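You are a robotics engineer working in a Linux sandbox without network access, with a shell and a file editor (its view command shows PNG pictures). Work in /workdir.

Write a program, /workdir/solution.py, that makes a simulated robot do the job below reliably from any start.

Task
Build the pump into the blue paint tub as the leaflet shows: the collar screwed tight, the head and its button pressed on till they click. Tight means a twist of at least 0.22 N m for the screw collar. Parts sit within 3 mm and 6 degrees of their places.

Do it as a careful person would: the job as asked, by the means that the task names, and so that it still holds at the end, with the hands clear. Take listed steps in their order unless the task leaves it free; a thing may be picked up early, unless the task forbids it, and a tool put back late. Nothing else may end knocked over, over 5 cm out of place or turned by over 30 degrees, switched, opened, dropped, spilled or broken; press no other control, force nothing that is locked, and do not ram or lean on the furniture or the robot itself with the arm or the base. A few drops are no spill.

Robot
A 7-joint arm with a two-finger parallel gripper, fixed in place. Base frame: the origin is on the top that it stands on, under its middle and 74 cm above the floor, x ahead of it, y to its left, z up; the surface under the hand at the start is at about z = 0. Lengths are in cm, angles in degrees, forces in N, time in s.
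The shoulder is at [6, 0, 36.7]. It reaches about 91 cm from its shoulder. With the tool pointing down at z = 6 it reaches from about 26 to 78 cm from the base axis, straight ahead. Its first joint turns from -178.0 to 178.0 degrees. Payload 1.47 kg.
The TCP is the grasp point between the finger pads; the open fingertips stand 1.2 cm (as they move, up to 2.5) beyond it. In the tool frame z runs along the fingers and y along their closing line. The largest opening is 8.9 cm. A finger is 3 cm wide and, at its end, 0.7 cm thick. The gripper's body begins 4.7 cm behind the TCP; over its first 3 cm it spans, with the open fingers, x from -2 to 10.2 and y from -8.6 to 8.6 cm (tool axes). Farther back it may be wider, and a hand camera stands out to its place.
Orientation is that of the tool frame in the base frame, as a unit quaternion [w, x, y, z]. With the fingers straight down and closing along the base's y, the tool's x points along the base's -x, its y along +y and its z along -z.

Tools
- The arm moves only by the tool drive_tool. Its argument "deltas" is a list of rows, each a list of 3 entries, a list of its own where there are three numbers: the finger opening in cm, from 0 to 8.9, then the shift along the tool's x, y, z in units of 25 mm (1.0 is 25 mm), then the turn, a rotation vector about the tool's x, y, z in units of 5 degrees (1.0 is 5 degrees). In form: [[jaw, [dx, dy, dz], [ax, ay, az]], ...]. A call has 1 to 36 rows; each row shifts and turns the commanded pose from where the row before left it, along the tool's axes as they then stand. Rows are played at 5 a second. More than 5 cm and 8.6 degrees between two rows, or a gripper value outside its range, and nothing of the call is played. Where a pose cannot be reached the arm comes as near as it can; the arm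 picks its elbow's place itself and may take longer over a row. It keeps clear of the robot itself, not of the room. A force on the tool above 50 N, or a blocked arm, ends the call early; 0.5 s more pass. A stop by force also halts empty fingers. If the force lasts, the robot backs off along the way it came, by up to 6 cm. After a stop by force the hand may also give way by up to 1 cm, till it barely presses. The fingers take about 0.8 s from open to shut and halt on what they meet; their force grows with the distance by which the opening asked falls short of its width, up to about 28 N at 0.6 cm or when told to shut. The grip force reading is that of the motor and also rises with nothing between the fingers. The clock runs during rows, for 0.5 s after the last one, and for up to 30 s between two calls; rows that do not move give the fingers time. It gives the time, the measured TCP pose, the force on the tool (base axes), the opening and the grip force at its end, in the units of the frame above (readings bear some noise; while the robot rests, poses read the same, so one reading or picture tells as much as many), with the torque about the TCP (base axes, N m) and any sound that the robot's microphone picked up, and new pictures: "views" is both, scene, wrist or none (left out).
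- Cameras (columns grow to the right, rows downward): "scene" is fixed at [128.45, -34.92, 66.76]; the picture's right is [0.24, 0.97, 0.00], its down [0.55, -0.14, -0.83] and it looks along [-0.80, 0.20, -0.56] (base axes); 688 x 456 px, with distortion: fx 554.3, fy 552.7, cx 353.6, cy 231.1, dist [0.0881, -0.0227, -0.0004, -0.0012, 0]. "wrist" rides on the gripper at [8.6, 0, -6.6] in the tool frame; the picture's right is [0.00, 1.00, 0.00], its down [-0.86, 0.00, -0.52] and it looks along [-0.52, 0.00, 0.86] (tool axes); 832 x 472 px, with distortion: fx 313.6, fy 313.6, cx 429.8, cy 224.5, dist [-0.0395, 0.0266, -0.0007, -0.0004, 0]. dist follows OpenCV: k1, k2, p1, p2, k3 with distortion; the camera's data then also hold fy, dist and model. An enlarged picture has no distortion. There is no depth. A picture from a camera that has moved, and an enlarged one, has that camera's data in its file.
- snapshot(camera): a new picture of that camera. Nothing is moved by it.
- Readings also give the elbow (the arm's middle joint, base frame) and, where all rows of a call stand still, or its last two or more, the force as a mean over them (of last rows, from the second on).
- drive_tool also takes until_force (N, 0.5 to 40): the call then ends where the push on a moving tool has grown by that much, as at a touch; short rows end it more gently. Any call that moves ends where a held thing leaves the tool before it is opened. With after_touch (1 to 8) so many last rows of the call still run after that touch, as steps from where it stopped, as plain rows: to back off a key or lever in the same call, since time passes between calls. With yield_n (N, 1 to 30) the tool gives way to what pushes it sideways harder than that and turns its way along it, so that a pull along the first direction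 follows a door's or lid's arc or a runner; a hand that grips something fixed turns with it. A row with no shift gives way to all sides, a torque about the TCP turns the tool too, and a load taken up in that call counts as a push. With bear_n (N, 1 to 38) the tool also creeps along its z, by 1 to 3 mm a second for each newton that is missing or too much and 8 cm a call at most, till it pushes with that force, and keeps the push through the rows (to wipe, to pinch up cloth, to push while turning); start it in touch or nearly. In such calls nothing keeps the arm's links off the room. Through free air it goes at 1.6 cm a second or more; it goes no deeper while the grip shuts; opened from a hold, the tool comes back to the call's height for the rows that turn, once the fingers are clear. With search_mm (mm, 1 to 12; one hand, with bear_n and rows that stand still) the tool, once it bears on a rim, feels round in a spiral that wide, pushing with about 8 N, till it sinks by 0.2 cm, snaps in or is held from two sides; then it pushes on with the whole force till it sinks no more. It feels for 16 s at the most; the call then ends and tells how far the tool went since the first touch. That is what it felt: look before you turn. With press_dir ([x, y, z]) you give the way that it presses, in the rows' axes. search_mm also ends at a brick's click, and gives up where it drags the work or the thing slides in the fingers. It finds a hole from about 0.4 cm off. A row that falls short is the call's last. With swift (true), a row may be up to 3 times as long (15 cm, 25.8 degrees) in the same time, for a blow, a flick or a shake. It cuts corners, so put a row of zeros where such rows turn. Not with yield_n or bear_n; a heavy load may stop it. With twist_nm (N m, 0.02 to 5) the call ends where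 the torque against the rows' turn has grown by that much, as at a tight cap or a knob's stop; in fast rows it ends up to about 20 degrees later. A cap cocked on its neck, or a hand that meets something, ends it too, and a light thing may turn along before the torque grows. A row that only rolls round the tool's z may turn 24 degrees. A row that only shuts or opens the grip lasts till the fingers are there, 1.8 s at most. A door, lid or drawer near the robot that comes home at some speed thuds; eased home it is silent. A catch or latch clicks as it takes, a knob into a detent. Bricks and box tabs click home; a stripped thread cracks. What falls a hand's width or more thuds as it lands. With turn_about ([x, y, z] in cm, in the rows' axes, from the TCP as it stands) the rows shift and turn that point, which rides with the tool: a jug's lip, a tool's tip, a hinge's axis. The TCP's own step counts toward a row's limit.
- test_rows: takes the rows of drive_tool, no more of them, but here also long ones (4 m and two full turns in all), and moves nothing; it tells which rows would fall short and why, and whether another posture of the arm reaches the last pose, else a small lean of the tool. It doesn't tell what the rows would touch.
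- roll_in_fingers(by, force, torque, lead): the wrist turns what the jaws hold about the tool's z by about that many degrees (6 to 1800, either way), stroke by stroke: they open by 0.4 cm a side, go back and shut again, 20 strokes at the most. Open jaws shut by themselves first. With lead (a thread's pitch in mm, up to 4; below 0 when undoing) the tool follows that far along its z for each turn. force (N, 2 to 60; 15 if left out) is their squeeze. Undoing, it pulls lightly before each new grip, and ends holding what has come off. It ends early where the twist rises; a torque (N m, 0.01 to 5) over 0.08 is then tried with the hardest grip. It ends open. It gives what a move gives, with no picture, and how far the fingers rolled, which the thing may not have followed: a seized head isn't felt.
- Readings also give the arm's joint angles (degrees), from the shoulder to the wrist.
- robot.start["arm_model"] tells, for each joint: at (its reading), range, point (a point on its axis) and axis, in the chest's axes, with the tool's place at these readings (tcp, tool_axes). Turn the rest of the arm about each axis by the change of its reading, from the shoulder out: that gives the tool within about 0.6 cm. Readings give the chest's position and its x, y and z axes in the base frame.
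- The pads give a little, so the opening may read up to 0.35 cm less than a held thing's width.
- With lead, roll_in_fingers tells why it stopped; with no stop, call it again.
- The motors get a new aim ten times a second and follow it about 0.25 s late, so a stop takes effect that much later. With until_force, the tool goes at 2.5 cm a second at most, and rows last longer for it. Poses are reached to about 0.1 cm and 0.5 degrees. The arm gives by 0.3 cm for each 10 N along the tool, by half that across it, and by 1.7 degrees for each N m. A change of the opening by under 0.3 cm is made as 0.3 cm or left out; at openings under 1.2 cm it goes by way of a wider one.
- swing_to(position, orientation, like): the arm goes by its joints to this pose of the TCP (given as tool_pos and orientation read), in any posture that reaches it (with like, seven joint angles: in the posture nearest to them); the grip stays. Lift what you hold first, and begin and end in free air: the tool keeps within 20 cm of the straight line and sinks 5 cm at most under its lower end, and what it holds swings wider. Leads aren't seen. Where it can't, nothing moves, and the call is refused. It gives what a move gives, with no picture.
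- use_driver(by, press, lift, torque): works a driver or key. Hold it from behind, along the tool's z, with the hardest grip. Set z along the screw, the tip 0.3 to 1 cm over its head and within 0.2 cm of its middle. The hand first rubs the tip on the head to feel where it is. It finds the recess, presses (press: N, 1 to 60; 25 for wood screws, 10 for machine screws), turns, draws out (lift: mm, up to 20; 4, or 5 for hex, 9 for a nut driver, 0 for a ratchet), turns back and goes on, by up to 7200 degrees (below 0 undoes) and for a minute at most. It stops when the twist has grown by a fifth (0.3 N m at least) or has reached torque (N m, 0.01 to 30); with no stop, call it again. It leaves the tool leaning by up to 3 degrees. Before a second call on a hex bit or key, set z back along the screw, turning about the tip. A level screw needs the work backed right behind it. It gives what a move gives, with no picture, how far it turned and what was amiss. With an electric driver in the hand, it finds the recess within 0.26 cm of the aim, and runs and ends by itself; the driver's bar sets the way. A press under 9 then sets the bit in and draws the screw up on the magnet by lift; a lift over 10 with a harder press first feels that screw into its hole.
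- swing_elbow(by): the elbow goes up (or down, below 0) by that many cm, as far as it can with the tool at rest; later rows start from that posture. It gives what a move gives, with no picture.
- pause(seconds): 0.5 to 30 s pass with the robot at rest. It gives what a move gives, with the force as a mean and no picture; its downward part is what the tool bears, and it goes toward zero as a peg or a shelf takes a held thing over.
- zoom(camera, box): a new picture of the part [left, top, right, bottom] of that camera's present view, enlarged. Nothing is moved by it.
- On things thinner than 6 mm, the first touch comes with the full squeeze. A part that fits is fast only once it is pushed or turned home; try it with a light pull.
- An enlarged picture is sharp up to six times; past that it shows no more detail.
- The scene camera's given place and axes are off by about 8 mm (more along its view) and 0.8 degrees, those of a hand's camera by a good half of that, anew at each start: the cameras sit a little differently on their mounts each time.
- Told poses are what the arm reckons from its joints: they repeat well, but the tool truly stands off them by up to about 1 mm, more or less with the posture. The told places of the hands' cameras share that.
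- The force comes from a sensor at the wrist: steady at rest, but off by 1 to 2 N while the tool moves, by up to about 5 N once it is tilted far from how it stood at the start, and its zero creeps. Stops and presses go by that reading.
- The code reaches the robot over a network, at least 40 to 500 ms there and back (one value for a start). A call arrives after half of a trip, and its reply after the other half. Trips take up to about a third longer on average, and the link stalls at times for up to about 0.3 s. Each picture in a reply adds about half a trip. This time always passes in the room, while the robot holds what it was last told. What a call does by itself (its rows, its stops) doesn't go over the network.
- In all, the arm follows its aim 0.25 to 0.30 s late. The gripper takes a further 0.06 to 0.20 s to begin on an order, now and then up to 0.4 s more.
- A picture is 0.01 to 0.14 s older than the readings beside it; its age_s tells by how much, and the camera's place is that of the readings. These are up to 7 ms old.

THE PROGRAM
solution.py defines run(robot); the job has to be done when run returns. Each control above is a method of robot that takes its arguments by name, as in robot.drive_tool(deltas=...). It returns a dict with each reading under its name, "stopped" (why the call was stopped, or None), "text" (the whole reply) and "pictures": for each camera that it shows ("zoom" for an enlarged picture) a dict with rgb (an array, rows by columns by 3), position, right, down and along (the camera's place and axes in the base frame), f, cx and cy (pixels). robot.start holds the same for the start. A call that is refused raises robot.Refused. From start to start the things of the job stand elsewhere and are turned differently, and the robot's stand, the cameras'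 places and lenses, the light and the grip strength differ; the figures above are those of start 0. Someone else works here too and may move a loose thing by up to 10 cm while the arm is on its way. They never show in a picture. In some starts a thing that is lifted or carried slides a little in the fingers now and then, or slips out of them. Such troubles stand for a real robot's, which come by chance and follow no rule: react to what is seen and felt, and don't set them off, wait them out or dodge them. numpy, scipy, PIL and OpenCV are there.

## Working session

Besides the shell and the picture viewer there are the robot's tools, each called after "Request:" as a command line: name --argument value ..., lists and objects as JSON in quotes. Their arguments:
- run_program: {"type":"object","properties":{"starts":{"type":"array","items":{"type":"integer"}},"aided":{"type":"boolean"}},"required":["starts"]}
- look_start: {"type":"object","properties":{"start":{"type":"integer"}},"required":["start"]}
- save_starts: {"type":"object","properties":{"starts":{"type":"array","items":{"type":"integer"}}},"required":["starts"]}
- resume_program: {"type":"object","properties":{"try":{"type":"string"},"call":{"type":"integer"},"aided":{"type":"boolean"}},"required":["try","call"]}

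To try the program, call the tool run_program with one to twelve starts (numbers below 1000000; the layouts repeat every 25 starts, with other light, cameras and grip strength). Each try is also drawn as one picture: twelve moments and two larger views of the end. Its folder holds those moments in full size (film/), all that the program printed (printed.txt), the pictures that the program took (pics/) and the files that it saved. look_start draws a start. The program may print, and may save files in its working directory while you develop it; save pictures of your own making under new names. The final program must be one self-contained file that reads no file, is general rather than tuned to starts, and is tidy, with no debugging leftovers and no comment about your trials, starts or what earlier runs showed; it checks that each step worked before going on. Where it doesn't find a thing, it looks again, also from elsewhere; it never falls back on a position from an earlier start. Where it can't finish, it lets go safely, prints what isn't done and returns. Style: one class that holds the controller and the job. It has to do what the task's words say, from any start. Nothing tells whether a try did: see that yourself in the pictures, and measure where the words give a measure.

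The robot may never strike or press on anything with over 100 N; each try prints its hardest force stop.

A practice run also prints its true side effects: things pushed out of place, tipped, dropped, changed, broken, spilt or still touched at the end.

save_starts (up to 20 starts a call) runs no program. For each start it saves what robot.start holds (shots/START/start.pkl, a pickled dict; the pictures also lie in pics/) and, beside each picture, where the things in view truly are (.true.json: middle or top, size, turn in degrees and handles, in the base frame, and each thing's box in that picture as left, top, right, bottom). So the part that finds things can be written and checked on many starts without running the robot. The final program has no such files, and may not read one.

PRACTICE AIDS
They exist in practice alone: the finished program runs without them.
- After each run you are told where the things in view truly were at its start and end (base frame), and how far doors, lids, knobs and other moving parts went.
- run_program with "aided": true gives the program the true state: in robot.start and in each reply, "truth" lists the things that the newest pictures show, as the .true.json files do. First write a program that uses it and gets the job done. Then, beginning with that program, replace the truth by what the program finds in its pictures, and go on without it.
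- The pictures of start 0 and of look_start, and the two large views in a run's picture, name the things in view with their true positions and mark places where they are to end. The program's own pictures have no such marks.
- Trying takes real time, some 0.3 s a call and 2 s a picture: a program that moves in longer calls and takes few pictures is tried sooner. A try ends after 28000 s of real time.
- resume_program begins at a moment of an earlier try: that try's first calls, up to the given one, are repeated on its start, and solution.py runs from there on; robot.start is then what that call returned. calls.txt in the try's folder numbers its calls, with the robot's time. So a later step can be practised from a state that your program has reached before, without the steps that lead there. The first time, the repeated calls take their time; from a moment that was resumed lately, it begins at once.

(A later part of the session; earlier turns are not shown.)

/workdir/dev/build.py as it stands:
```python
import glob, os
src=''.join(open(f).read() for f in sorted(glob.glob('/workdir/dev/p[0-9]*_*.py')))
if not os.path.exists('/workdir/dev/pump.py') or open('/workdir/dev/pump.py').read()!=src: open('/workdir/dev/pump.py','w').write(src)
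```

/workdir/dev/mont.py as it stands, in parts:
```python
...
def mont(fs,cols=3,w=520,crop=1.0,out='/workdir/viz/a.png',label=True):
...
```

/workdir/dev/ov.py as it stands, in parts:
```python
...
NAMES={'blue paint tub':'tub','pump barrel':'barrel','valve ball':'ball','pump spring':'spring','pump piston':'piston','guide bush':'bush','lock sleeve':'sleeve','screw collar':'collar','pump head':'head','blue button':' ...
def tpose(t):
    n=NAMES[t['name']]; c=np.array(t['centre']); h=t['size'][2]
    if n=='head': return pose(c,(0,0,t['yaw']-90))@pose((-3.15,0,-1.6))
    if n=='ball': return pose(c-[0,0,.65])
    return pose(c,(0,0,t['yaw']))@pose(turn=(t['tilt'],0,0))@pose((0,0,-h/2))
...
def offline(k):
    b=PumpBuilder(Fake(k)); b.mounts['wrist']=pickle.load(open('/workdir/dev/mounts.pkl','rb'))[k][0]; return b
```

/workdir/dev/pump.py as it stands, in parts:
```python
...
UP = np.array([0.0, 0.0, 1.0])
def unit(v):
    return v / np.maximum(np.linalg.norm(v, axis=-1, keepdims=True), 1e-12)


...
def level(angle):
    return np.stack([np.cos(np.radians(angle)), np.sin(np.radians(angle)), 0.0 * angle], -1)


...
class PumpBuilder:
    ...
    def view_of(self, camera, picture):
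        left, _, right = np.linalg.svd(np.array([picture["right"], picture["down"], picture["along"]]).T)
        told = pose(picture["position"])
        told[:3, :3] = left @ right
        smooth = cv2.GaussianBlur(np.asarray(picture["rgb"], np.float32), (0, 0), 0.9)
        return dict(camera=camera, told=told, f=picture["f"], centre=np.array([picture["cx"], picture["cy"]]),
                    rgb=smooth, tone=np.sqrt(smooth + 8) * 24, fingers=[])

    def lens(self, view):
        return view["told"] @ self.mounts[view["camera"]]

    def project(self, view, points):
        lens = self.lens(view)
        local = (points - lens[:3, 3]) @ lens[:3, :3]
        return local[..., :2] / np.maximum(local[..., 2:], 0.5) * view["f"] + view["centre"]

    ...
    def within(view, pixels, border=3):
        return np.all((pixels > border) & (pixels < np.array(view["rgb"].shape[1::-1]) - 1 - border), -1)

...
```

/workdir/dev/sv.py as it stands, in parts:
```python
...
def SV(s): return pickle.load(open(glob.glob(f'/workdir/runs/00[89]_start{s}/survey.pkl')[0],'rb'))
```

```bash
cd /workdir/dev; for f in p5_see.py p5_spot.py; do echo "#### $f"; cat $f; done
```

```text
#### p5_see.py

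    # Shapes

    @staticmethod
    def distance(shape, points):
        """The distance of points (in the shape's frame) from the shape; below 0 inside it."""
        least = np.inf
        for piece in shape:
            local = (points - piece["frame"][:3, 3]) @ piece["frame"][:3, :3]
            if "profile" in piece:
                cell = np.stack([local[..., 2] + 1, np.hypot(local[..., 0], local[..., 1])], -1) / GRAIN
                nearest = np.clip(cell + 0.5, 0, np.array(piece["depth"].shape) - 1).astype(int)
                beyond = np.maximum(np.linalg.norm(cell - nearest, axis=-1) - 1, 0)
                gap = piece["depth"][nearest[..., 0], nearest[..., 1]] + 0.9 * GRAIN * beyond
            else:
                across = (local[..., 1:] @ piece["normals"].T - (piece["section"] * piece["normals"]).sum(1)).max(-1)
                along = abs(local[..., 0]) - piece["half"]
                gap = np.where((across > 0) & (along > 0), np.hypot(across, along), np.maximum(across, along))
            least = np.minimum(least, gap)
        return least

    @staticmethod
    def placed(shape, frame):
        return [dict(piece, frame=frame @ piece["frame"]) for piece in shape]

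    @staticmethod
    def skin(piece, count=24):
        """Rings of points round a piece, one ring for each corner of its outline (prisms: one ring in all)."""
        if "profile" in piece:
            angle = np.linspace(0, 2 * np.pi, count, endpoint=False)
            radius, height = piece["profile"].T[:, :, None]
            rings = np.stack([radius * np.cos(angle), radius * np.sin(angle), height + 0 * angle], -1)
        else:
            rings = np.array([[(x, y, z) for y, z in piece["section"]] for x in (-piece["half"], piece["half"])])
        return moved(piece["frame"], rings)

    def middle(self, shape):
        """The centre and the radius of a ball round the shape."""
        points = np.vstack([self.skin(piece, 8).reshape(-1, 3) for piece in shape])
        centre = (points.min(0) + points.max(0)) / 2
        return centre, np.linalg.norm(points - centre, axis=1).max()

    def outline(self, shape, eye, screens=()):
        """Points on the edges of a placed shape that an eye sees past the screens, and the edges' directions."""
        points, ways = [], []

        def line(frame, start, end, gap):
            count = int(np.clip(np.linalg.norm(end - start) / gap, 2, 40))
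            points.append(moved(frame, start + np.outer((np.arange(count) + 0.5) / count, end - start)))
            ways.append(np.tile(frame[:3, :3] @ unit(end - start), (count, 1)))

        def circle(frame, radius, height):
            angle = np.linspace(0, 2 * np.pi, int(np.clip(30 * radius, 24, 90)), endpoint=False)
            points.append(moved(frame, level_ring(angle) * radius + UP * height))
            ways.append(level_ring(angle + np.pi / 2) @ frame[:3, :3].T)

        def level_ring(angle):
            return np.stack([np.cos(angle), np.sin(angle), 0 * angle], -1)

        for piece in shape:
            frame = piece["frame"]
            if "section" in piece:
                left, right = self.skin(dict(piece, frame=pose()))
                for k in range(len(left)):
                    for start, end in ((left[k], right[k]), (left[k], left[k - 1]), (right[k], right[k - 1])):
                        if np.linalg.norm(end - start) > 1:
                            line(frame, start, end, 0.6)
            elif piece["profile"] is SHAPES["ball"][0]["profile"]:
                centre = moved(frame, 0.65 * UP)[0]
                circle(self.pointing(centre, eye - centre), 0.65, 0.02)
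            else:
                x, y, z = (eye - frame[:3, 3]) @ frame[:3, :3]
                profile = piece["profile"]
                for k, (radius, height) in enumerate(profile):
                    if radius > 0 and k not in piece["smooth"]:
                        circle(frame, radius, height)
                    out, rise = profile[min(k + 1, len(profile) - 1)] - profile[k]
                    grazing = (rise * radius + out * (z - height)) / (rise * np.hypot(x, y) + 1e-9)
                    if rise > 0.2 and abs(grazing) < 1:
                        for way in level_ring(np.arctan2(y, x) + np.array([1, -1]) * np.arccos(grazing)):
                            line(frame, way * radius + UP * height, way * (radius + out) + UP * (height + rise), 0.2)
        points, ways = np.vstack(points), np.vstack(ways)
        rays = unit(eye - points)[:, None]
        near = points[:, None] + rays * np.r_[0.08:1:0.08, 1:4:0.2, 4:16:0.6][:, None]
        seen = self.distance(shape, near).min(1) > -0.03
        if len(screens):
            far = points[:, None] + (eye - points)[:, None] * np.linspace(0, 0.93, 90)[1:, None] ** 2
            seen &= self.distance(screens, far).min(1) > -0.03
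        return points[seen], ways[seen]

    @staticmethod
    def pointing(origin, axis):
        """A frame with its z along the axis and its x level."""
        axis = unit(axis)
        side = unit(np.cross(UP, axis)) if abs(axis[2]) < 0.99999 else np.array([1.0, 0, 0])
        frame = pose(origin)
        frame[:3, :3] = np.stack([side, np.cross(axis, side), axis], 1)
        return frame

    # Pictures

    def view_of(self, camera, picture):
        left, _, right = np.linalg.svd(np.array([picture["right"], picture["down"], picture["along"]]).T)
        told = pose(picture["position"])
        told[:3, :3] = left @ right
        smooth = cv2.GaussianBlur(np.asarray(picture["rgb"], np.float32), (0, 0), 0.9)
        return dict(camera=camera, told=told, f=picture["f"], centre=np.array([picture["cx"], picture["cy"]]),
                    rgb=smooth, tone=np.sqrt(smooth + 8) * 24, fingers=[])

    def lens(self, view):
        return view["told"] @ self.mounts[view["camera"]]

    def project(self, view, points):
        lens = self.lens(view)
        local = (points - lens[:3, 3]) @ lens[:3, :3]
        return local[..., :2] / np.maximum(local[..., 2:], 0.5) * view["f"] + view["centre"]

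    def cast(self, view, pixels, height):
        """Where the rays through pixels meet the level plane at a height."""
        lens = self.lens(view)
        flat = (np.asarray(pixels, float) - view["centre"]) / view["f"]
        rays = flat @ lens[:3, :2].T + lens[:3, 2]
        return lens[:3, 3] + rays * (height - lens[2, 3]) / np.minimum(rays[..., 2:], -1e-3)

    def scale(self, view, point):
        """Pixels to the cm at a point."""
        lens = self.lens(view)
        return view["f"] / max((point - lens[:3, 3]) @ lens[:3, 2], 0.5)

    @staticmethod
    def sample(image, pixels):
        pixels = np.asarray(pixels, np.float32)
        return cv2.remap(image, pixels[..., 0], pixels[..., 1], cv2.INTER_LINEAR, borderMode=cv2.BORDER_REPLICATE)

    @staticmethod
    def within(view, pixels, border=3):
        return np.all((pixels > border) & (pixels < np.array(view["rgb"].shape[1::-1]) - 1 - border), -1)

    def silhouette(self, view, shape, size=None, origin=(0, 0)):
        """The pixels that a placed shape covers."""
        mask = np.zeros(size or view["rgb"].shape[:2], np.uint8)
        lens = self.lens(view)
        for piece in shape:
            rings = self.skin(piece)
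            for pair in zip(rings, rings[1:]):
                points = np.vstack(pair)
                depth = (points - lens[:3, 3]) @ lens[:3, 2] - 1
                ahead, behind = points[depth > 0], points[depth <= 0]
                if len(ahead) and len(behind):
                    share = depth[depth > 0, None] / (depth[depth > 0, None] - depth[depth <= 0])
                    cuts = ahead[:, None] + (behind - ahead[:, None]) * share[..., None]
                    ahead = np.vstack([ahead, cuts.reshape(-1, 3)])
                if len(ahead):
                    corners = np.round((self.project(view, ahead) - origin) * 8).astype(np.int32)
                    cv2.fillConvexPoly(mask, cv2.convexHull(corners), 1, shift=3)
        return mask > 0

    def edge_points(self, view, shape, screens):
        """The shape's edge points in a picture: in space, in pixels, and their normals in pixels."""
        points, ways = self.outline(shape, self.lens(view)[:3, 3], list(screens) + view["fingers"])
        pixels = self.project(view, points)
        along = unit(self.project(view, points + 0.01 * ways) - pixels)
        keep = self.within(view, pixels)
        return points[keep], pixels[keep], along[keep, ::-1] * [1, -1]

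    def nearest_edges(self, view, pixels, normals, reach):
        """How far along each normal the picture has an edge, and how plain that edge is (0 to 1)."""
        steps = np.arange(-reach - 1.5, reach + 1.51, 0.5)
        line = pixels[:, None] + normals[:, None] * steps[:, None]
        side = normals[:, None, ::-1] * [1.5, -1.5]
        tones = sum(self.sample(view["tone"], line + k * side) for k in (-1, 0, 1)) / 3
        slope, steps = np.linalg.norm(tones[:, 2:] - tones[:, :-2], axis=2), steps[2:-2]
        before, here, after = slope[:, :-2], slope[:, 1:-1], slope[:, 2:]
        merit = np.sqrt(here) * ((here >= before) & (here >= after)) * np.exp(-0.6 * (steps / reach) ** 2)
        best = np.arange(len(pixels)), merit.argmax(1)
        bend = np.minimum(before[best] - 2 * here[best] + after[best], -1e-6)
        offset = steps[best[1]] + np.clip(0.25 * (before[best] - after[best]) / bend, -0.5, 0.5)
        return offset, np.clip((here[best] - 2.5) / 5, 0, 1) * (merit[best] > 0)

    def best_shift(self, view, pixels, normals, reach):
        """The shift (pixels) that lays the edge points best on the picture's edges."""
        step = max(1.0, reach / 14)
        tone = cv2.GaussianBlur(view["tone"], (0, 0), 0.6 * step)
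        slopes = [cv2.Sobel(tone, cv2.CV_32F, *order) * step / 8 for order in ((1, 0), (0, 1))]
        span = np.arange(-np.ceil(reach / step), np.ceil(reach / step) + 1) * step
        shifts = np.array([s for s in itertools.product(span, span) if np.hypot(*s) <= reach + step])
        thin = slice(None, None, len(pixels) // 200 + 1)
        spots = pixels[thin, None] + shifts
        across = sum(self.sample(slope, spots) * normals[thin, k, None, None] for k, slope in enumerate(slopes))
        return shifts[np.tanh(np.linalg.norm(across, axis=2) / 14).mean(0).argmax()]

    def fit(self, shape, frame, views, play, slack=0.5, screens=(), axes=np.eye(3), mount_play=None):
        """Lays a shape on the edges in the views, from a guess at its pose.

        play tells how far the guess may be off in its three shifts and three turns (along axes), and slack how far
        off it may look in a picture. With mount_play the camera's mount is corrected too. Returns the pose and the
        share of the shape's edges that the pictures show there.
        """
        own_centre = self.middle(shape)[0]
        weight = 1 / np.r_[play, np.zeros(6) if mount_play is None else mount_play].clip(1e-5) ** 2
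        total, support = np.zeros(12), 0.0
        for reach in ([None] if slack else []) + [0.25, 0.15, 0.08, 0.05, 0.04]:
            centre = moved(frame, own_centre)[0]
            rows, misses, trusts, hits = [], [], [], []
            for view in views:
                points, pixels, normals = self.edge_points(view, self.placed(shape, frame), screens)
                if len(points) < 8:
                    continue
                lens, scale = self.lens(view), self.scale(view, centre)
                if reach is None:
                    offset, trust = normals @ self.best_shift(view, pixels, normals, slack * scale), np.ones(len(points))
                else:
                    offset, trust = self.nearest_edges(view, pixels, normals, max(2.0, reach * scale))
                    hits.append(trust * (abs(offset) < max(1.0, 0.03 * scale)))
                local = (points - lens[:3, 3]) @ lens[:3, :3]
                pull = np.c_[normals, -(normals * local[:, :2]).sum(1) / local[:, 2]] * view["f"] / local[:, 2:] / scale
                push = pull @ lens[:3, :3].T
                rows.append(np.c_[push @ axes, np.radians(np.cross(points - centre, push)) @ axes,
                                  -pull, -np.radians(np.cross(local, pull))])
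                misses.append(offset / scale)
                trusts.append(trust)
            if not rows:
                return frame, 0.0
            rows, misses, trusts = np.vstack(rows), np.concatenate(misses), np.concatenate(trusts)
            step = np.zeros(12)
            for round_ in range(5):
                width = (reach or 1) * (1 if round_ == 0 else 0.35)
                trust = trusts / (1 + ((misses - rows @ step) / width) ** 2) / (0.04 + (reach or 0.3) / 2) ** 2
                step = np.linalg.solve((rows.T * trust) @ rows + np.diag(weight), rows.T @ (trust * misses) - weight * total)
            total += step
            frame = pose(centre + axes @ step[:3], axes @ step[3:6]) @ pose(-centre) @ frame
            if mount_play is not None:
                self.mounts[views[0]["camera"]] = self.mounts[views[0]["camera"]] @ pose(step[6:9], step[9:])
            support = float(np.concatenate(hits).mean()) if hits else 0.0
        return frame, support
#### p5_spot.py

    # Finding things

    @staticmethod
    def tints(view):
        """Each pixel's colour and lightness against those of the table's wood."""
        if "tints" not in view:
            red, green, blue = np.moveaxis(np.log(view["rgb"] + 6), 2, 0)
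            tints = np.stack([red - green - 0.21, blue - green + 0.45, green - np.median(green)], -1)
            for spread in (0.2, 0.1):
                wood = (abs(tints[..., 0]) < 0.6 * spread) & (abs(tints[..., 1]) < spread)
                tints -= np.median(tints[wood], 0) if wood.mean() > 0.03 else 0
            small = cv2.resize(np.dstack([tints[..., 2] * wood, wood]).astype(np.float32), None, fx=1 / 8, fy=1 / 8,
                               interpolation=cv2.INTER_AREA)
            around = cv2.resize(cv2.GaussianBlur(small, (0, 0), 4), wood.shape[::-1])
            tints[..., 2] -= around[..., 0] / (around[..., 1] + 0.02)
            view["tints"] = tints
        return view["tints"]

    def likeness(self, view, colour):
        if colour not in view:
            low, high = np.array(COLOURS[colour], np.float32).T
            inside = np.minimum(self.tints(view) - low, high - self.tints(view)).min(-1)
            view[colour] = np.clip(inside / 0.06 + 0.5, 0, 1).astype(np.float32)
        return view[colour]

    def lowest(self, name, frame):
        return min(moved(frame, self.skin(piece).reshape(-1, 3))[:, 2].min() for piece in SHAPES[name])

    def rests(self, name):
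        """The poses in which a thing can rest at the origin, but for a turn about the vertical."""
        frames = [pose(turn=(lean, 0, 0)) for lean in LOOKS[name][2]]
        frames = [raised(frame, -self.lowest(name, frame)) for frame in frames]
        return [raised(frames[0], ON_PEG)] + frames[1:] if name == "head" else frames

    def spot(self, name, view, known):
        """Likely poses of a thing in one picture, as (score, pose), from its colour and its outline."""
        colour, thickness, _ = LOOKS[name]
        shape = SHAPES[name]
        centre, size = self.middle(shape)
        height, width = view["rgb"].shape[:2]
        scale = self.scale(view, self.cast(view, (width / 2, height / 2), centre[2]))
        shrink = min(1.0, max(9 / thickness, 18 / size) / scale)
        open_ = ~self.silhouette(view, known + view["fingers"])
        like = self.likeness(view, colour)
        ground = np.maximum(self.likeness(view, "wood"), self.likeness(view, "green")) * (1 - like)
        layers = np.dstack([like, 1 - 0.5 * ground - 0.5 * (1 - like), like * 0 + 1]) * open_[..., None]
        layers = cv2.resize(layers, None, fx=shrink, fy=shrink, interpolation=cv2.INTER_AREA)
        small = dict(view, f=view["f"] * shrink, centre=(view["centre"] + 0.5) * shrink - 0.5)
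        blur = 0.3 * thickness * scale * shrink
        blob = cv2.GaussianBlur(layers[..., 0], (0, 0), blur)
        blob *= cv2.GaussianBlur(layers[..., 2] - layers[..., 1], (0, 0), 3 * blur) + 0.1
        peaks = np.argwhere((blob == cv2.dilate(blob, np.ones((int(4 * blur) | 1,) * 2))) & (blob > 0.12))
        found = []
        for row, column in sorted(peaks, key=lambda peak: -blob[tuple(peak)])[:6]:
            for rest in self.rests(name):
                def trial(yaw, rest=rest, pixel=(column, row)):
                    return *self.match(shape, spin(yaw) @ rest, small, layers, np.array(pixel)), yaw
                if len(shape) == 1 and abs(rest[2, 2]) > 0.999:
                    found.append(trial(0.0)[:2])
                    continue
                coarse = sorted(map(trial, np.arange(0, 360, 20.0)), key=lambda each: -each[0])
                for best in coarse[:2] if coarse[0][0] > 0.2 else []:
                    for step in (8, 4, 2):
                        pixel = np.round(self.project(small, moved(best[1], centre))[0]).astype(int)
                        best = max((trial(best[2] + k * step, rest, pixel) for k in (-1, 0, 1)), key=lambda each: each[0])
                    found.append(best[:2])
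        return sorted((each for each in found if each[0] > 0.25), key=lambda each: -each[0])

    def match(self, shape, frame, view, layers, pixel):
        """Slides a shape's silhouette about a pixel to where its colour fills it and the table surrounds it."""
        centre, size = self.middle(shape)
        centre = moved(frame, centre)[0]
        there = self.cast(view, pixel, centre[2])
        if np.hypot(*there[:2]) > 130:
            return 0.0, frame
        frame = pose(there - centre) @ frame
        half = int(1.25 * size * self.scale(view, there)) + 4
        play = half * 2 // 3
        mask = self.silhouette(view, self.placed(shape, frame), (2 * half + 1,) * 2, pixel - half).astype(np.float32)
        band = cv2.dilate(mask, np.ones((7, 7))) - cv2.dilate(mask, np.ones((3, 3)))
        shift = np.float32([[1, 0, half + play - pixel[0]], [0, 1, half + play - pixel[1]]])
        like, other, seen = cv2.split(cv2.warpAffine(layers, shift, (2 * (half + play) + 1,) * 2))

        def mean(layer, region, least):
            total, count = (cv2.matchTemplate(image, region, cv2.TM_CCORR) for image in (layer, seen))
            return total / np.maximum(count, least * region.sum() + 1e-6)

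        score = mean(like, mask, 0.8) + mean(seen - other, band, 0.6) - 1
        best = np.array(np.unravel_index(score.argmax(), score.shape)[::-1])
        return float(score.max()), pose(self.cast(view, pixel + best - play, centre[2]) - there) @ frame

    def play_of(self, name, frame, shift):
        """How far a resting thing's first guess may be off, in its three shifts and three turns."""
        if name not in STEPS:
            return [shift, shift, 0.02, 0, 0, 0 if name == "tub" else 5]
        standing = abs(frame[2, 2]) > 0.999 and name != "head"
        return [shift, shift, 0.1, 0, 0, 0] if standing else [shift, shift, 0.2, 2, 2, 8]

    def screens(self, skip=()):
        return [piece for name in self.things if name not in (*skip, "wall", self.held) for piece in self.shape_of(name)]

    def find(self, name, views):
        """The likely poses of a thing in some pictures, as (score, pose), best first."""
        known = self.screens((name, *RACKS) if name in STEPS else (name,))
        guesses = [guess for view in views for guess in self.spot(name, view, known)[:4]]
        found, tried = [], []
        for score, frame in sorted(guesses, key=lambda guess: -guess[0]):
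            if len(tried) < 6 and all(abs(frame - other).max() > 0.5 for other in tried):
                tried.append(frame)
                frame, support = self.fit(SHAPES[name], frame, views, self.play_of(name, frame, 1), 0.5 * (len(views) > 1),
                                          self.screens((name,)))
                found.append((score + support, frame, score, support))
        return sorted(found, key=lambda each: -each[0])

    def find_leaflet(self, views, guess, spans):
        """Lays the leaflet's border and its blue prints on the pictures, in ever finer steps; gives score and pose."""
        def face(across, up):
            return np.stack(np.broadcast_arrays(across, -9.65 + 0.498 * up, 0.3 + 0.867 * up), -1).reshape(-1, 3)

        def border(out):
            return np.vstack([face(np.linspace(-19, 19, 8), np.array([[-out], [30.2 + out]])),
                              face(np.array([[-21 - out], [21 + out]]), np.linspace(2, 28, 6))])

        frames, prints = guess[None], face(np.array([-15.1, 5.2, 13.4, 16.8]), np.array([23.5, 3.5, 4.8, 4.8]))
        for span, step, turn, notch in spans:
            shifts, turns = np.arange(-span, span + 0.01, step), np.arange(-turn, turn + 0.01, notch)
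            x, y, yaw = (each.ravel() for each in np.meshgrid(shifts, shifts, turns))
            frames = (frames[:, None] @ pose(np.c_[x, y, 0 * x], np.outer(yaw, UP))).reshape(-1, 4, 4)
            score = np.zeros(len(frames))
            for view in views:
                eye, blur = self.lens(view)[:3, 3], 0.3 * step * self.scale(view, guess[:3, 3] + 13 * UP)
                facing = ((eye - frames[:, :3, 3]) * (frames[:, :3, :3] @ [0, -0.867, 0.498])).sum(1) > 20
                inset = max(0.3, 0.6 * step)
                for colour, points, weight in (("paper", border(-inset), 1), ("paper", border(inset), -1),
                                               ("blue", prints, 0.7 * (step > 0.9))):
                    layer = cv2.GaussianBlur(self.likeness(view, colour), (0, 0), np.clip(blur, 0.5, 12))
                    pixels = self.project(view, moved(frames, points))
                    columns, rows = np.moveaxis(np.clip(pixels, 0, np.array(layer.shape[::-1]) - 1).astype(int), -1, 0)
                    score += weight * facing * ((layer[rows, columns] - 0.5) * self.within(view, pixels)).mean(1)
            frames, best = frames[np.argsort(-score)[:6]], score.max()
        return best, frames[0]
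```

```bash
cd /workdir/dev; for f in ov.py aid.py e1.py e2.py e3.py e4.py t8.py t4.py t7.py sv.py survey0.py mont.py; do echo "#### $f"; cat $f; done; ls ../runs
```

```text
#### ov.py
exec(open('/workdir/dev/build.py').read())
from pump import *
from sv import SV
from mont import mont
import time,pickle
np.set_printoptions(precision=2,suppress=True,linewidth=160)
NAMES={'blue paint tub':'tub','pump barrel':'barrel','valve ball':'ball','pump spring':'spring','pump piston':'piston','guide bush':'bush','lock sleeve':'sleeve','screw collar':'collar','pump head':'head','blue button':'button','leaflet':'leaflet','well rack':'well rack','peg rack':'peg rack'}
def tpose(t):
    n=NAMES[t['name']]; c=np.array(t['centre']); h=t['size'][2]
    if n=='head': return pose(c,(0,0,t['yaw']-90))@pose((-3.15,0,-1.6))
    if n=='ball': return pose(c-[0,0,.65])
    return pose(c,(0,0,t['yaw']))@pose(turn=(t['tilt'],0,0))@pose((0,0,-h/2))
def draw(b,v,shapes,k=1,col=(0,255,255)):
    im=np.ascontiguousarray(v['rgb'][:,:,::-1].clip(0,255).astype(np.uint8))
    if k!=1: im=cv2.resize(im,None,fx=k,fy=k,interpolation=cv2.INTER_CUBIC)
    for sh in shapes:
        _,px,_=b.edge_points(v,sh,[])
        for p in px: cv2.circle(im,tuple(np.round(((p+.5)*k-.5)*8).astype(int)),8,col,-1,cv2.LINE_AA,3)
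    return im
class Fake:
    def __init__(s,k): s.start=pickle.load(open(f'/workdir/shots/{k}/start.pkl','rb'))
def offline(k):
    b=PumpBuilder(Fake(k)); b.mounts['wrist']=pickle.load(open('/workdir/dev/mounts.pkl','rb'))[k][0]; return b
#### aid.py
import sys; sys.path.insert(0,'/workdir/dev')
from ov import *
class Aid(PumpBuilder):
    def __init__(s,robot):
        s.truth={}; super().__init__(robot); s.scene=robot.start['pictures'].get('scene')
    def note(s,r):
        s.tr(r); return super().note(r)
    def tr(s,r):
        for t in r.get('truth',[]) or []:
            if t['name'] in NAMES: s.truth[NAMES[t['name']]]=t
        return r
    def true(s,n):
        F=tpose(s.truth[n]); return F if n not in STEPS or n=='head' else s.pointing(F[:3,3],F[:3,2])
    def say(s,tag=''):
        l=s.reading; print(tag,'t',l['time_s'],'p',l['tool_pos'],'F',l['force'],'T',l['torque'],'w',l['gripper_width'],l['finger_force'],'stop',l['stopped'],
            [x for x in l['text'].split('\n') if not x.startswith(('time_s','tool_pos','orient','force','torque','gripper_w','finger_f','joint','elbow','chest','truth'))][:4])
    def box(s,cam,P,rad):
        if cam=='wrist':
            A=np.array([[0,1,0],[-.856,0,-.517],[-.517,0,.856]])@s.tool[:3,:3].T; c=moved(s.tool,np.array([8.6,0,-6.6]))[0]; f,cx,cy,W,H=313.6,429.8,224.5,832,472
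        else:
            d=s.scene; c=d['position']; A=np.array([d['right'],d['down'],d['along']]); f,cx,cy,W,H=d['f'],d['cx'],d['cy'],688,456
        v=A@(np.array(P)-c); u=f*v[:2]/v[2]+[cx,cy]; h=max(f*rad/v[2],H/12); w=h*W/H
        return [int(max(0,u[0]-w)),int(max(0,u[1]-h)),int(min(W,u[0]+w)),int(min(H,u[1]+h))]
    def shot(s,cam,P,rad,name):
        pic=s.tr(s.robot.zoom(camera=cam,box=s.box(cam,P,rad)))['pictures']['zoom']
        pickle.dump(dict(pic=pic,tool=s.tool,truth=s.truth,opening=s.reading['gripper_width']),open(name+'.pkl','wb')); return pic
    def tell(s,*ns):
        for n in ns: t=s.truth[n]; print('   ',n,t['centre'],t['yaw'],t['tilt'],t['foot_top_z'])
#### e1.py
import sys; sys.path.insert(0,'/workdir/dev')
from aid import *
# seat, rim under the fingers, top of stack before
LV={'barrel':(1.52,15,15),'ball':(8,15.45,15.45),'spring':(8.25,15.45,15.45),'piston':(11.5,15.45,15.45),'bush':(14.25,15.45,20.8),
    'collar':(13.3,13.3,20.8),'sleeve':(16.4,16.55,20.8),'head':(19,19.15,20.8),'button':(21.9,22.75,22.9)}
def run(robot):
    b=Aid(robot)
    for n in b.truth: b.things[n]=b.true(n)
    b.things['wall']=b.things['leaflet']
    tub=b.things['tub'][:3,3]*[1,1,0]; built=['tub']
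    for n in STEPS:
        w=GRIPS[n][0]
        G,lean,merit=b.grips(n,np.arange(-60,91,10),GRIPS[n][2])
        q,c=b.rate(b.things[n]@G,w+1.6,6); c=c+3*(1.1-merit)+(lean/50)**2*(n!='barrel')
        i=c.argmin(); g=G[i]; F=b.things[n]@g
        b.set_fingers(w+1.6); b.travel(raised(F,6),q[i]); b.say(n+' above')
        b.shot('wrist',b.things[n][:3,3],4,n+'_0')
        b.glide(raised(F,1)); b.settle(raised(F,1)); b.glide(F,until_force=5); b.say('down')
        b.set_fingers(0); b.say('shut'); b.held=n; b.hold=np.linalg.inv(b.tool)@b.things[n]
        b.glide(raised(b.tool,6)); b.say('up')
        seat,rim,top=LV[n]
        low=moved(g,np.array([[1.5,0,fingertip(w)],[-1.5,0,fingertip(w)]]))[:,2].min()
        z=max(seat,rim+.25-low)
        yaws=np.arange(0,360,15.) if n!='head' else np.array([b.truth['tub']['yaw']-90.])
        P=pose(tub+[0,0,z])@spin(yaws)@np.linalg.inv(b.hold)
        q,c=b.rate(P,w+1,top+1.5-z,skip=built); i=c.argmin(); print('lean',lean_of(P[i]).round(),'low',low.round(2),'z',z,'cost',c[i],q[i].round())
        H=raised(P[i],top+1.5-z); b.travel(H,q[i]); b.settle(H)
        b.shot('wrist',tub+[0,0,top+1],4,n+'_1'); b.shot('scene',tub+[0,0,17],5,n+'_2'); b.tell(n,'piston')
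        if n in('bush','collar','sleeve','head'):
            t=b.truth['piston']; tip=np.array(t['centre'])+4.26*tpose(t)[:3,2]; off=(tip-tub)*[1,1,0]; print('rod off',off)
            b.glide(pose(off)@raised(H,-1)); b.settle(pose(off)@raised(H,-1)); b.glide(pose(off)@raised(H,-2),until_force=3); b.say('on rod')
        b.glide(P[i],until_force=3); b.say('in'); print('   part z',(b.tool@b.hold)[2,3].round(2))
        b.shot('scene',tub+[0,0,17],5,n+'_3'); b.tell(n)
        b.set_fingers(w+1.4); b.say('open'); b.held=None; b.things[n]=b.tool@b.hold; built.append(n)
        b.glide(raised(b.tool,max(3,top+2-z))); b.note(robot.pause(seconds=1)); b.say('off')
        b.shot('scene',tub+[0,0,17],5,n+'_4'); b.shot('wrist',tub+[0,0,16],4,n+'_5'); b.tell(*built)
        if n in('barrel','ball','spring'): b.things[n]=pose(tub+[0,0,seat])
        if n=='collar': break
#### e2.py
import sys; sys.path.insert(0,'/workdir/dev')
from aid import *
def run(robot):
    st=pickle.load(open('/workdir/shots/14/start.pkl','rb'))
    print(robot.start.keys())
    r=robot.pause(seconds=.5)
    robot.start={**st,**r,'pictures':st['pictures']}
    b=Aid(robot); b.tr(robot.snapshot(camera='scene'))
    tub=np.array([37.8,16.4,0]); b.set_fingers(6.8)
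    F=hand_frame(30,0,tub+[0,0,15.7+2.2]); b.glide(raised(F,3)); b.settle(raised(F,3)); b.glide(F,until_force=4); b.say('down')
    for k in range(8):
        r=b.note(robot.roll_in_fingers(by=180,force=15,torque=.35,lead=4)); b.say('roll'); print(r['joint angles'],r['orientation'])
        b.shot('scene',tub+[0,0,17],5,'roll%d'%k); b.tell('collar','tub','piston')
#### e3.py
import sys; sys.path.insert(0,'/workdir/dev')
from aid import *
def run(robot):
    st=pickle.load(open('/workdir/shots/14/start.pkl','rb'))
    b=Aid(robot); b.scene=st['pictures']['scene']; b.tr(robot.snapshot(camera='scene'))
    tub=np.array([37.8,16.4,0]); b.opening=6.8
    F=hand_frame(60,0,tub+[0,0,14.9+2.2]); b.glide(F); b.settle(F); b.say('down')
    b.set_fingers(0); b.say('shut')
    for k in range(16):
        r=b.note(robot.drive_tool(deltas=[[0,[0,0,0],[0,0,.4]]]+[[0,[0,0,0],[0,0,0]]]*2)); b.tr(robot.snapshot(camera='scene'))
        print(k,r['torque'],r['mean force'],round(heading(b.tool[:3,0]),1),b.truth['collar']['yaw'],b.truth['tub']['yaw'])
    b.set_fingers(6.8); b.say('open'); b.glide(raised(b.tool,9))
    b.shot('scene',tub+[0,0,17],5,'tight'); b.tell('collar','tub','piston')
#### e4.py
import sys; sys.path.insert(0,'/workdir/dev')
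from aid import *
LV={'sleeve':(16.4,16.6,21),'head':(19,19.2,21),'button':(21.9,22.8,23.5)}
def run(robot):
    st=pickle.load(open('/workdir/shots/14/start.pkl','rb'))
    b=Aid(robot); b.scene=st['pictures']['scene']; b.tr(robot.snapshot(camera='scene'))
    for n in b.truth: b.things[n]=b.true(n)
    b.things['wall']=b.things['leaflet']
    tub=b.things['tub'][:3,3]*[1,1,0]; built=['tub','piston','bush','collar']
    for n in STEPS[6:]:
        w=GRIPS[n][0]
        G,lean,merit=b.grips(n,np.arange(-60,91,10),GRIPS[n][2])
        q,c=b.rate(b.things[n]@G,w+1.6,6); c=c+3*(1.1-merit)+(lean/20)**2*(n!='barrel')
        for i in np.argsort(c):
            g=G[i]; F=b.things[n]@g
            seat,rim,top=LV[n]
            low=moved(g,np.array([[1.5,0,fingertip(w)],[-1.5,0,fingertip(w)]]))[:,2].min()
            z=max(seat,rim+.25-low)
            yaws=np.arange(0,360,15.) if n!='head' else np.array([b.truth['tub']['yaw']-90.])
            P=pose(tub+[0,0,z])@spin(yaws)@g
            q2,c2=b.rate(P,w+1,top+1.5-z,skip=built); j=c2.argmin()
            if c2[j]<1: break
        b.set_fingers(w+1.6); b.travel(raised(F,6),q[i]); b.say(n+' above')
        b.shot('wrist',b.things[n][:3,3],4,n+'_0')
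        b.glide(raised(F,1)); b.settle(raised(F,1)); b.glide(F,until_force=5); b.say('down')
        b.set_fingers(0); b.say('shut'); b.held=n; b.hold=np.linalg.inv(b.tool)@b.things[n]
        b.glide(raised(b.tool,6)); b.say('up')
        H=raised(P[j],top+1.5-z); b.travel(H,q2[j]); b.settle(H)
        b.shot('wrist',tub+[0,0,top+1],4,n+'_1'); b.shot('scene',tub+[0,0,20],5,n+'_2'); b.tell(n,'piston')
        b.glide(P[j],until_force=3); b.say('in'); print('   part z',(b.tool@b.hold)[2,3].round(2))
        b.shot('scene',tub+[0,0,20],5,n+'_3'); b.tell(n)
        b.set_fingers(w+1.4); b.say('open'); b.held=None; b.things[n]=b.tool@b.hold; built.append(n)
        b.glide(raised(b.tool,max(3,top+2-z))); b.note(robot.pause(seconds=1)); b.say('off')
        b.shot('scene',tub+[0,0,20],5,n+'_4'); b.shot('wrist',tub+[0,0,20],4,n+'_5'); b.tell(*built)
        if n!='sleeve':
            b.set_fingers(1.2 if n=='head' else 0); T=hand_frame(heading(b.tool[:3,0]),0,tub+[0,0,28]); b.glide(T); b.settle(T)
            b.glide(raised(T,-4),until_force=3); b.say('touch')
            for k in range(14):
                r=b.note(robot.drive_tool(deltas=[[b.opening,[0,0,.06],[0,0,0]]]+[[b.opening,[0,0,0],[0,0,0]]]*2)); b.tr(robot.snapshot(camera='scene'))
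                print(k,r['tool_pos'],r['force'],b.truth[n]['centre'],b.truth[n]['tilt'],b.truth['piston']['centre'],[x for x in r['text'].split('\n') if 'click' in x or 'sound' in x or 'heard' in x],set(r)-set(st))
                if r['force'][2]>38 or r['stopped']: break
            b.glide(T);  b.shot('scene',tub+[0,0,20],5,n+'_6'); b.tell(*built)
#### t8.py
from ov import *
import sys
for s in map(int,sys.argv[1:]):
    d=SV(s); b=offline(s); T={NAMES[k]:tpose(t) for k,t in d['truth'].items() if k in NAMES}
    V=[b.view_of('wrist',w['pic']) for w in d['views'] if w['kind']=='survey']; sc=[b.view_of('scene',d['views'][-1]['pic'])]
    out=[]; t0=time.time()
    t1=time.time(); sc0,F=b.find_leaflet(sc,pose(T['tub'][:3,3]),[(60,4,180,10),(4,1.5,9,3),(1.5,.5,3,1)]); sc1,F1=b.find_leaflet(V,F,[(3,1,4,2),(1,.25,1.5,.5)]); b.things['leaflet']=F1
    out.append('LEAF %.2f e%.1f a%.1f -> %.2f e%.2f a%.1f t%.1f'%(sc0,np.linalg.norm(F[:3,3]-T['leaflet'][:3,3]),turn_between(F,T['leaflet'])[2],sc1,np.linalg.norm(F1[:3,3]-T['leaflet'][:3,3]),turn_between(F1,T['leaflet'])[2],time.time()-t1))
    for n in LOOKS:
        f=b.find(n,sc if n in('tub','leaflet') else V)
        if not f: out.append(n+' NONE'); b.things[n]=T[n]; continue
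        c=b.middle(SHAPES[n])[0]; err=lambda F: np.linalg.norm(moved(F,c)-moved(T[n],c))
        ang=lambda F: np.degrees(np.arccos(np.clip(F[:3,2]@T[n][:3,2],-1,1))) if n in STEPS and n!='head' else np.linalg.norm(turn_between(F,T[n]))*(n!='tub')
        bad=lambda F: err(F)>(3 if n in('tub','leaflet') else 1.3) or (ang(F)>12 and not(n in('spring','sleeve') and ang(F)>168))
        rival=max([x[0] for x in f if bad(x[1])],default=0)
        out.append('%s%s %.2f+%.2f/%.2f'%('!!'*bool(bad(f[0][1])),n[:3],*f[0][2:],rival)+(' e%.1f a%.0f'%(err(f[0][1]),ang(f[0][1])))*bool(bad(f[0][1])))
        b.things[n]=T[n] if n in('tub','leaflet') or bad(f[0][1]) else f[0][1]
    print(s,'|'.join(out),round(time.time()-t0))
#### t4.py
from ov import *
class R: pass
def setup(s):
    r=R(); r.start=pickle.load(open(f'/workdir/shots/{s}/start.pkl','rb'))
    b=PumpBuilder(r); d=SV(s)
    for k,t in d['truth'].items():
        if k in NAMES:
            n=NAMES[k]; F=tpose(t)
            b.things[n]=F if n not in STEPS or n=='head' else b.pointing(F[:3,3],F[:3,2])
    b.things['wall']=b.things['leaflet']
    return b
if __name__=='__main__':
  for s,n in ((13,'barrel'),(9,'barrel'),(17,'barrel'),(14,'piston')):
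    b=setup(s)
    G,lean,merit=b.grips(n,np.arange(-20,91,10) if n=='barrel' else [0,10,20],GRIPS[n][2])
    F=b.things[n]@G; op=GRIPS[n][0]+1.6
    q,st=b.postures(F)
    for i in range(len(G))[::1 if n=='barrel' else 12]:
        sp=b.hand_spheres(op); c=moved(F[i],sp[:,:3])
        g={k:round(float((b.distance(b.shape_of(k),c)-sp[:,3]).min()),2) for k in b.things}
        print(s,lean[i],merit[i].round(2),G[i][:3,3],F[i][:3,3],q[i].round(),st[i].round(2),'table',(c[:,2]-sp[:,3]).min().round(2),{k:v for k,v in g.items() if v<1})
#### t7.py
from t4 import *
b=setup(19); n='spring'; P=b.things[n]
res=[]
for roll in (0,10,-10,20,-20):
  for h in (2.0,3.0):
    yaw,lean=[x.ravel() for x in np.meshgrid(np.arange(0,360,7.5),np.arange(-75,76,5.))]
    F=hand_frame(yaw,lean,P[:3,3]+[0,0,h])@pose(turn=(roll,0,0))@pose((0,0,-(fingertip(2)-.9)))
    op=2.9
    q,st=b.postures(F); ok=np.isfinite(st); F,q,yaw,lean=F[ok],q[ok],yaw[ok],lean[ok]; ar=b.arm_room(q); hr=b.hand_room(F,op,skip=['spring'])
    for i in np.argsort(-np.minimum(hr,ar))[:2]:
        sp=b.hand_spheres(op); c=moved(F[i],sp[:,:3])
        g={k:(round(float((b.distance(b.shape_of(k),c)-sp[:,3]).min()),2),sp[(b.distance(b.shape_of(k),c)-sp[:,3]).argmin()].round(1).tolist()) for k in b.things if k!=n}
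        print(roll,h,'lean',lean[i],'yaw',yaw[i],q[i].round(),'arm',ar[i].round(1),'hand',hr[i].round(2),{k:v for k,v in g.items() if v[0]<1})
#### sv.py
import glob, pickle
def SV(s): return pickle.load(open(glob.glob(f'/workdir/runs/00[89]_start{s}/survey.pkl')[0],'rb'))
#### survey0.py
import sys; sys.path.insert(0,'/workdir/dev')
from lib import *
def run(robot):
    d=Dev(robot)
    d.go(d.p+[0,0,6])
    tub=np.array(d.truth['blue paint tub']['centre']); az=np.degrees(np.arctan2(tub[1],tub[0]-6))
    out=[]
    def at(a,r,z): return np.array([6+r*np.cos(np.radians(a)),r*np.sin(np.radians(a)),z])
    def shot(box,kind):
        robot.pause(seconds=.5)
        out.append(dict(kind=kind,pic=d.note(robot.zoom(camera='wrist',box=box))['pictures']['zoom'],p=d.p,R=d.R))
    for da,r,t in [(-40,46,10),(-30,56,35),(0,56,35),(0,46,10),(45,46,10),(30,56,35)]:
        R=toolR(az+da,t); d.swing(at(az+da,r,52)-R@CAM,R); shot([183,0,677,280],'survey')
    for y,t in [(-120,15),(-60,0),(0,25),(60,0),(120,15)]:
        R=toolR(az+y,t)
        try: d.swing(np.array([tub[0],tub[1],32])+(R[:,0]*[1,1,0])*(0 if t else 6),R)
        except robot.Refused as e: print(e); continue
        robot.pause(seconds=.5)
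        out.append(dict(kind='tub',pic=d.zoom(tub+[0,0,5],8),p=d.p,R=d.R))
    out.append(dict(kind='scene',pic=d.note(robot.zoom(camera='scene',box=[0,0,688,456]))['pictures']['zoom'],q=d.last['joint angles']))
    pickle.dump(dict(views=out,truth=d.truth),open('survey.pkl','wb'))
#### mont.py
import sys, cv2, numpy as np, pickle, os
def load(f):
    if f.endswith('.pkl'): return pickle.load(open(f,'rb'))['pic']['rgb'][:,:,::-1].copy()
    return cv2.imread(f)
def mont(fs,cols=3,w=520,crop=1.0,out='/workdir/viz/a.png',label=True):
    ims=[]
    for f in fs:
        im=load(f) if isinstance(f,str) else f
        H,W=im.shape[:2]; c=int(W*(1-crop)/2); im=im[:,c:W-c]
        im=cv2.resize(im,(w,int(round(im.shape[0]*w/im.shape[1]))),interpolation=cv2.INTER_AREA)
        if label and isinstance(f,str): cv2.putText(im,os.path.basename(f)[:-4],(4,14),0,.5,(0,255,255),1)
        ims.append(im)
    h=max(i.shape[0] for i in ims); ims=[cv2.copyMakeBorder(i,0,h-i.shape[0],0,0,0) for i in ims]
    while len(ims)%cols: ims.append(np.zeros_like(ims[0]))
    cv2.imwrite(out,np.vstack([np.hstack(ims[i:i+cols]) for i in range(0,len(ims),cols)]))
if __name__=='__main__': mont(sys.argv[4:],int(sys.argv[1]),int(sys.argv[2]),float(sys.argv[3]))
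002_start0
003_start15
004_start15
005_start9
006_start14
007_start9
008_start0
008_start1
008_start2
008_start3
008_start4
008_start5
008_start6
008_start7
008_start8
008_start9
009_start10
009_start11
009_start12
009_start13
009_start14
009_start15
009_start16
009_start17
009_start18
009_start19
010_start14
011_start14
012_start14
013_start14
```

View /workdir/start0/pics/000_scene.png

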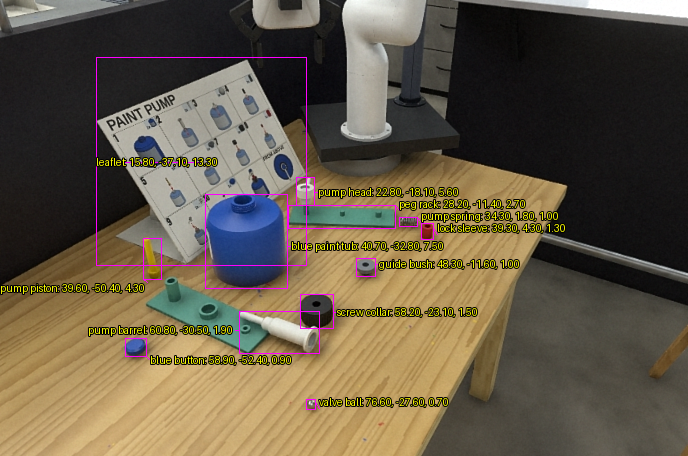

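```bash
cd /workdir/dev; export OMP_NUM_THREADS=1; python -m cProfile -o /tmp/p.prof t8.py 16 >/dev/null; python - <<'E'
import pstats
pstats.Stats('/tmp/p.prof').sort_stats('cumtime').print_stats(22)
E
cat ../runs/013_start14/calls.txt | tail -3; ls ../runs/013_start14; cat ../runs/011_start14/printed.txt | cut -c1-400 | head -24
```

```text
Mon Dec 28 13:24:39 2026    /tmp/p.prof

         6162600 function calls (6146059 primitive calls) in 69.048 seconds

   Ordered by: cumulative time
   List reduced from 2290 to 22 due to restriction <22>

   ncalls  tottime  percall  cumtime  percall filename:lineno(function)
    382/1    0.004    0.000   69.048   69.048 {built-in method builtins.exec}
        1    0.001    0.001   69.048   69.048 t8.py:1(<module>)
       12    0.003    0.000   67.540    5.628 /workdir/dev/pump.py:678(find)
       62    0.156    0.003   52.777    0.851 /workdir/dev/pump.py:532(fit)
     2201    0.068    0.000   50.993    0.023 /workdir/dev/pump.py:498(edge_points)
     2201    1.729    0.001   50.719    0.023 /workdir/dev/pump.py:383(outline)
     4402   20.413    0.005   46.985    0.011 /workdir/dev/pump.py:344(distance)
   116067   21.285    0.000   21.285    0.000 {method 'reduce' of 'numpy.ufunc' objects}
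       67    0.171    0.003   14.754    0.220 /workdir/dev/pump.py:611(spot)
     4836    0.020    0.000   12.803    0.003 /workdir/dev/pump.py:632(trial)
     4836    0.186    0.000   12.664    0.003 /workdir/dev/pump.py:645(match)
    25818    0.025    0.000   11.092    0.000 {method 'max' of 'numpy.ndarray' objects}
     9670    0.054    0.000    9.207    0.001 /workdir/dev/pump.py:660(mean)
    29010    0.010    0.000    9.111    0.000 /workdir/dev/pump.py:661(<genexpr>)
    19340    9.101    0.000    9.101    0.000 {matchTemplate}
     8145    0.013    0.000    7.615    0.001 {built-in method builtins.sorted}
9640/7822    0.009    0.000    4.765    0.001 {built-in method builtins.max}
     2424    0.003    0.000    4.756    0.002 /workdir/dev/pump.py:641(<genexpr>)


368 440.0 s snapshot
369 440.9 s drive_tool
370 441.0 s zoom
button_0.pkl
button_1.pkl
button_2.pkl
button_3.pkl
button_4.pkl
button_5.pkl
button_6.pkl
calls.txt
film
film.png
head_0.pkl
head_1.pkl
head_2.pkl
head_3.pkl
head_4.pkl
head_5.pkl
head_6.pkl
pics
printed.txt
sleeve_0.pkl
sleeve_1.pkl
sleeve_2.pkl
sleeve_3.pkl
sleeve_4.pkl
sleeve_5.pkl
solution.py
dict_keys(['stopped', 'text', 'time_s', 'tool_pos', 'orientation', 'force', 'torque', 'gripper_width', 'finger_force', 'joint angles', 'elbow', 'chest position', 'chest axes', '3.66 times; it has an f, cx and cy of its own', 'truth', 'pictures', 'arm_model'])
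down t 185.9 p [37.81, 16.32, 17.88] F [0.3, -0.1, -0.2] T [0.03, 0.03, -0.01] w 6.81 0.1 stop None []
roll t 203.4 p [37.79, 16.4, 17.76] F [0.2, 0.2, 0.0] T [-0.03, 0.03, -0.01] w 6.7 0.1 stop None ['mean force: [0.31, 0.22, -0.08]', 'fingers rolled: 180.0', 'strokes: 3']
[22.2, -5.3, 5.1, 150.9, 1.1, 34.6, -4.0] [-0.001, 0.965, 0.262, -0.002]
    collar [37.8, 16.4, 15.9] 78.0 0 [14.4, 17.4]
    tub [37.8, 16.4, 7.5] 61.0 0 [0.0, 15.0]
    piston [37.8, 16.4, 16.8] 105.0 0 [12.5, 21.0]
roll t 221.3 p [37.84, 16.41, 17.55] F [0.2, 0.2, -0.1] T [-0.03, 0.03, 0.0] w 6.7 0.0 stop None ['mean force: [0.12, 0.2, -0.03]', 'fingers rolled: 180.0', 'strokes: 3']
[20.3, -5.1, 6.9, 151.2, 2.2, 33.7, -4.8] [-0.006, 0.966, 0.26, 0.0]
    collar [37.8, 16.4, 15.7] -103.0 0 [14.2, 17.2]
    tub [37.8, 16.4, 7.5] 61.0 0 [0.0, 15.0]
    piston [37.8, 16.4, 16.8] 105.0 0 [12.5, 21.0]
roll t 239.0 p [37.79, 16.34, 17.38] F [0.5, -0.1, -0.4] T [0.03, 0.07, 0.0] w 6.7 0.1 stop None ['mean force: [0.38, 0.04, -0.47]', 'fingers rolled: 180.0', 'strokes: 3']
[19.1, -4.7, 7.7, 151.2, 3.8, 33.7, -6.9] [-0.013, 0.965, 0.263, -0.004]
    collar [37.8, 16.4, 15.5] 78.0 0 [14.0, 17.0]
    tub [37.8, 16.4, 7.5] 61.0 0 [0.0, 15.0]
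    piston [37.8, 16.4, 16.8] 105.0 0 [12.5, 21.0]
roll t 256.9 p [37.81, 16.33, 17.16] F [0.0, 0.0, -0.3] T [0.0, 0.0, -0.01] w 6.73 0.1 stop None ['mean force: [-0.09, -0.04, -0.34]', 'fingers rolled: 180.0', 'strokes: 3']
[18.4, -4.3, 8.1, 151.0, 5.1, 33.7, -8.3] [-0.019, 0.965, 0.263, -0.007]
    collar [37.8, 16.4, 15.3] -102.0 0 [13.8, 16.8]
    tub [37.8, 16.4, 7.5] 61.0 0 [0.0, 15.0]
    piston [37.8, 16.4, 16.8] 105.0 0 [12.5, 21.0]
roll t 275.7 p [37.78, 16.35, 17.02] F [0.1, 0.2, 0.2] T [-0.04, 0.02, 0.0] w 6.81 0.0 stop None ['mean force: [0.3, 0.0, 0.06]', 'fingers rolled: 180.0', 'strokes: 3']
[17.0, -4.1, 9.5, 151.1, 5.7, 33.5, -8.5] [-0.021, 0.965, 0.26, -0.007]
```

```bash
cd /workdir/dev; cat > t10.py <<'E'
from ov import *
ims=[]
for s in (0,3,7,10,12,16):
    d=SV(s); b=offline(s); T={NAMES[k]:tpose(t) for k,t in d['truth'].items() if k in NAMES}
    v=b.view_of('scene',d['views'][-1]['pic']); u=b.project(v,T['tub'][:3,3]+7*UP).astype(int)
    im=d['views'][-1]['pic']['rgb'][max(0,u[1]-60):u[1]+60,max(0,u[0]-60):u[0]+60,::-1]
    ims.append(np.ascontiguousarray(im))
    w=[w for w in d['views'] if w['kind']=='survey']
    best=[]
    for x in w:
        v=b.view_of('wrist',x['pic']); u=b.project(v,T['tub'][:3,3]+7*UP)
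        if b.within(v,u,100): best.append((unit(b.lens(v)[:3,3]-T['tub'][:3,3])@level(d['truth']['blue paint tub']['yaw']-90.),x,u.astype(int)))
    if best:
        _,x,u=max(best,key=lambda e:e[0]); ims.append(np.ascontiguousarray(x['pic']['rgb'][u[1]-100:u[1]+100,u[0]-100:u[0]+100,::-1]))
    else: ims.append(ims[-1])
mont(ims,6,220)
E
python t10.py
```

```text
(no output)
```

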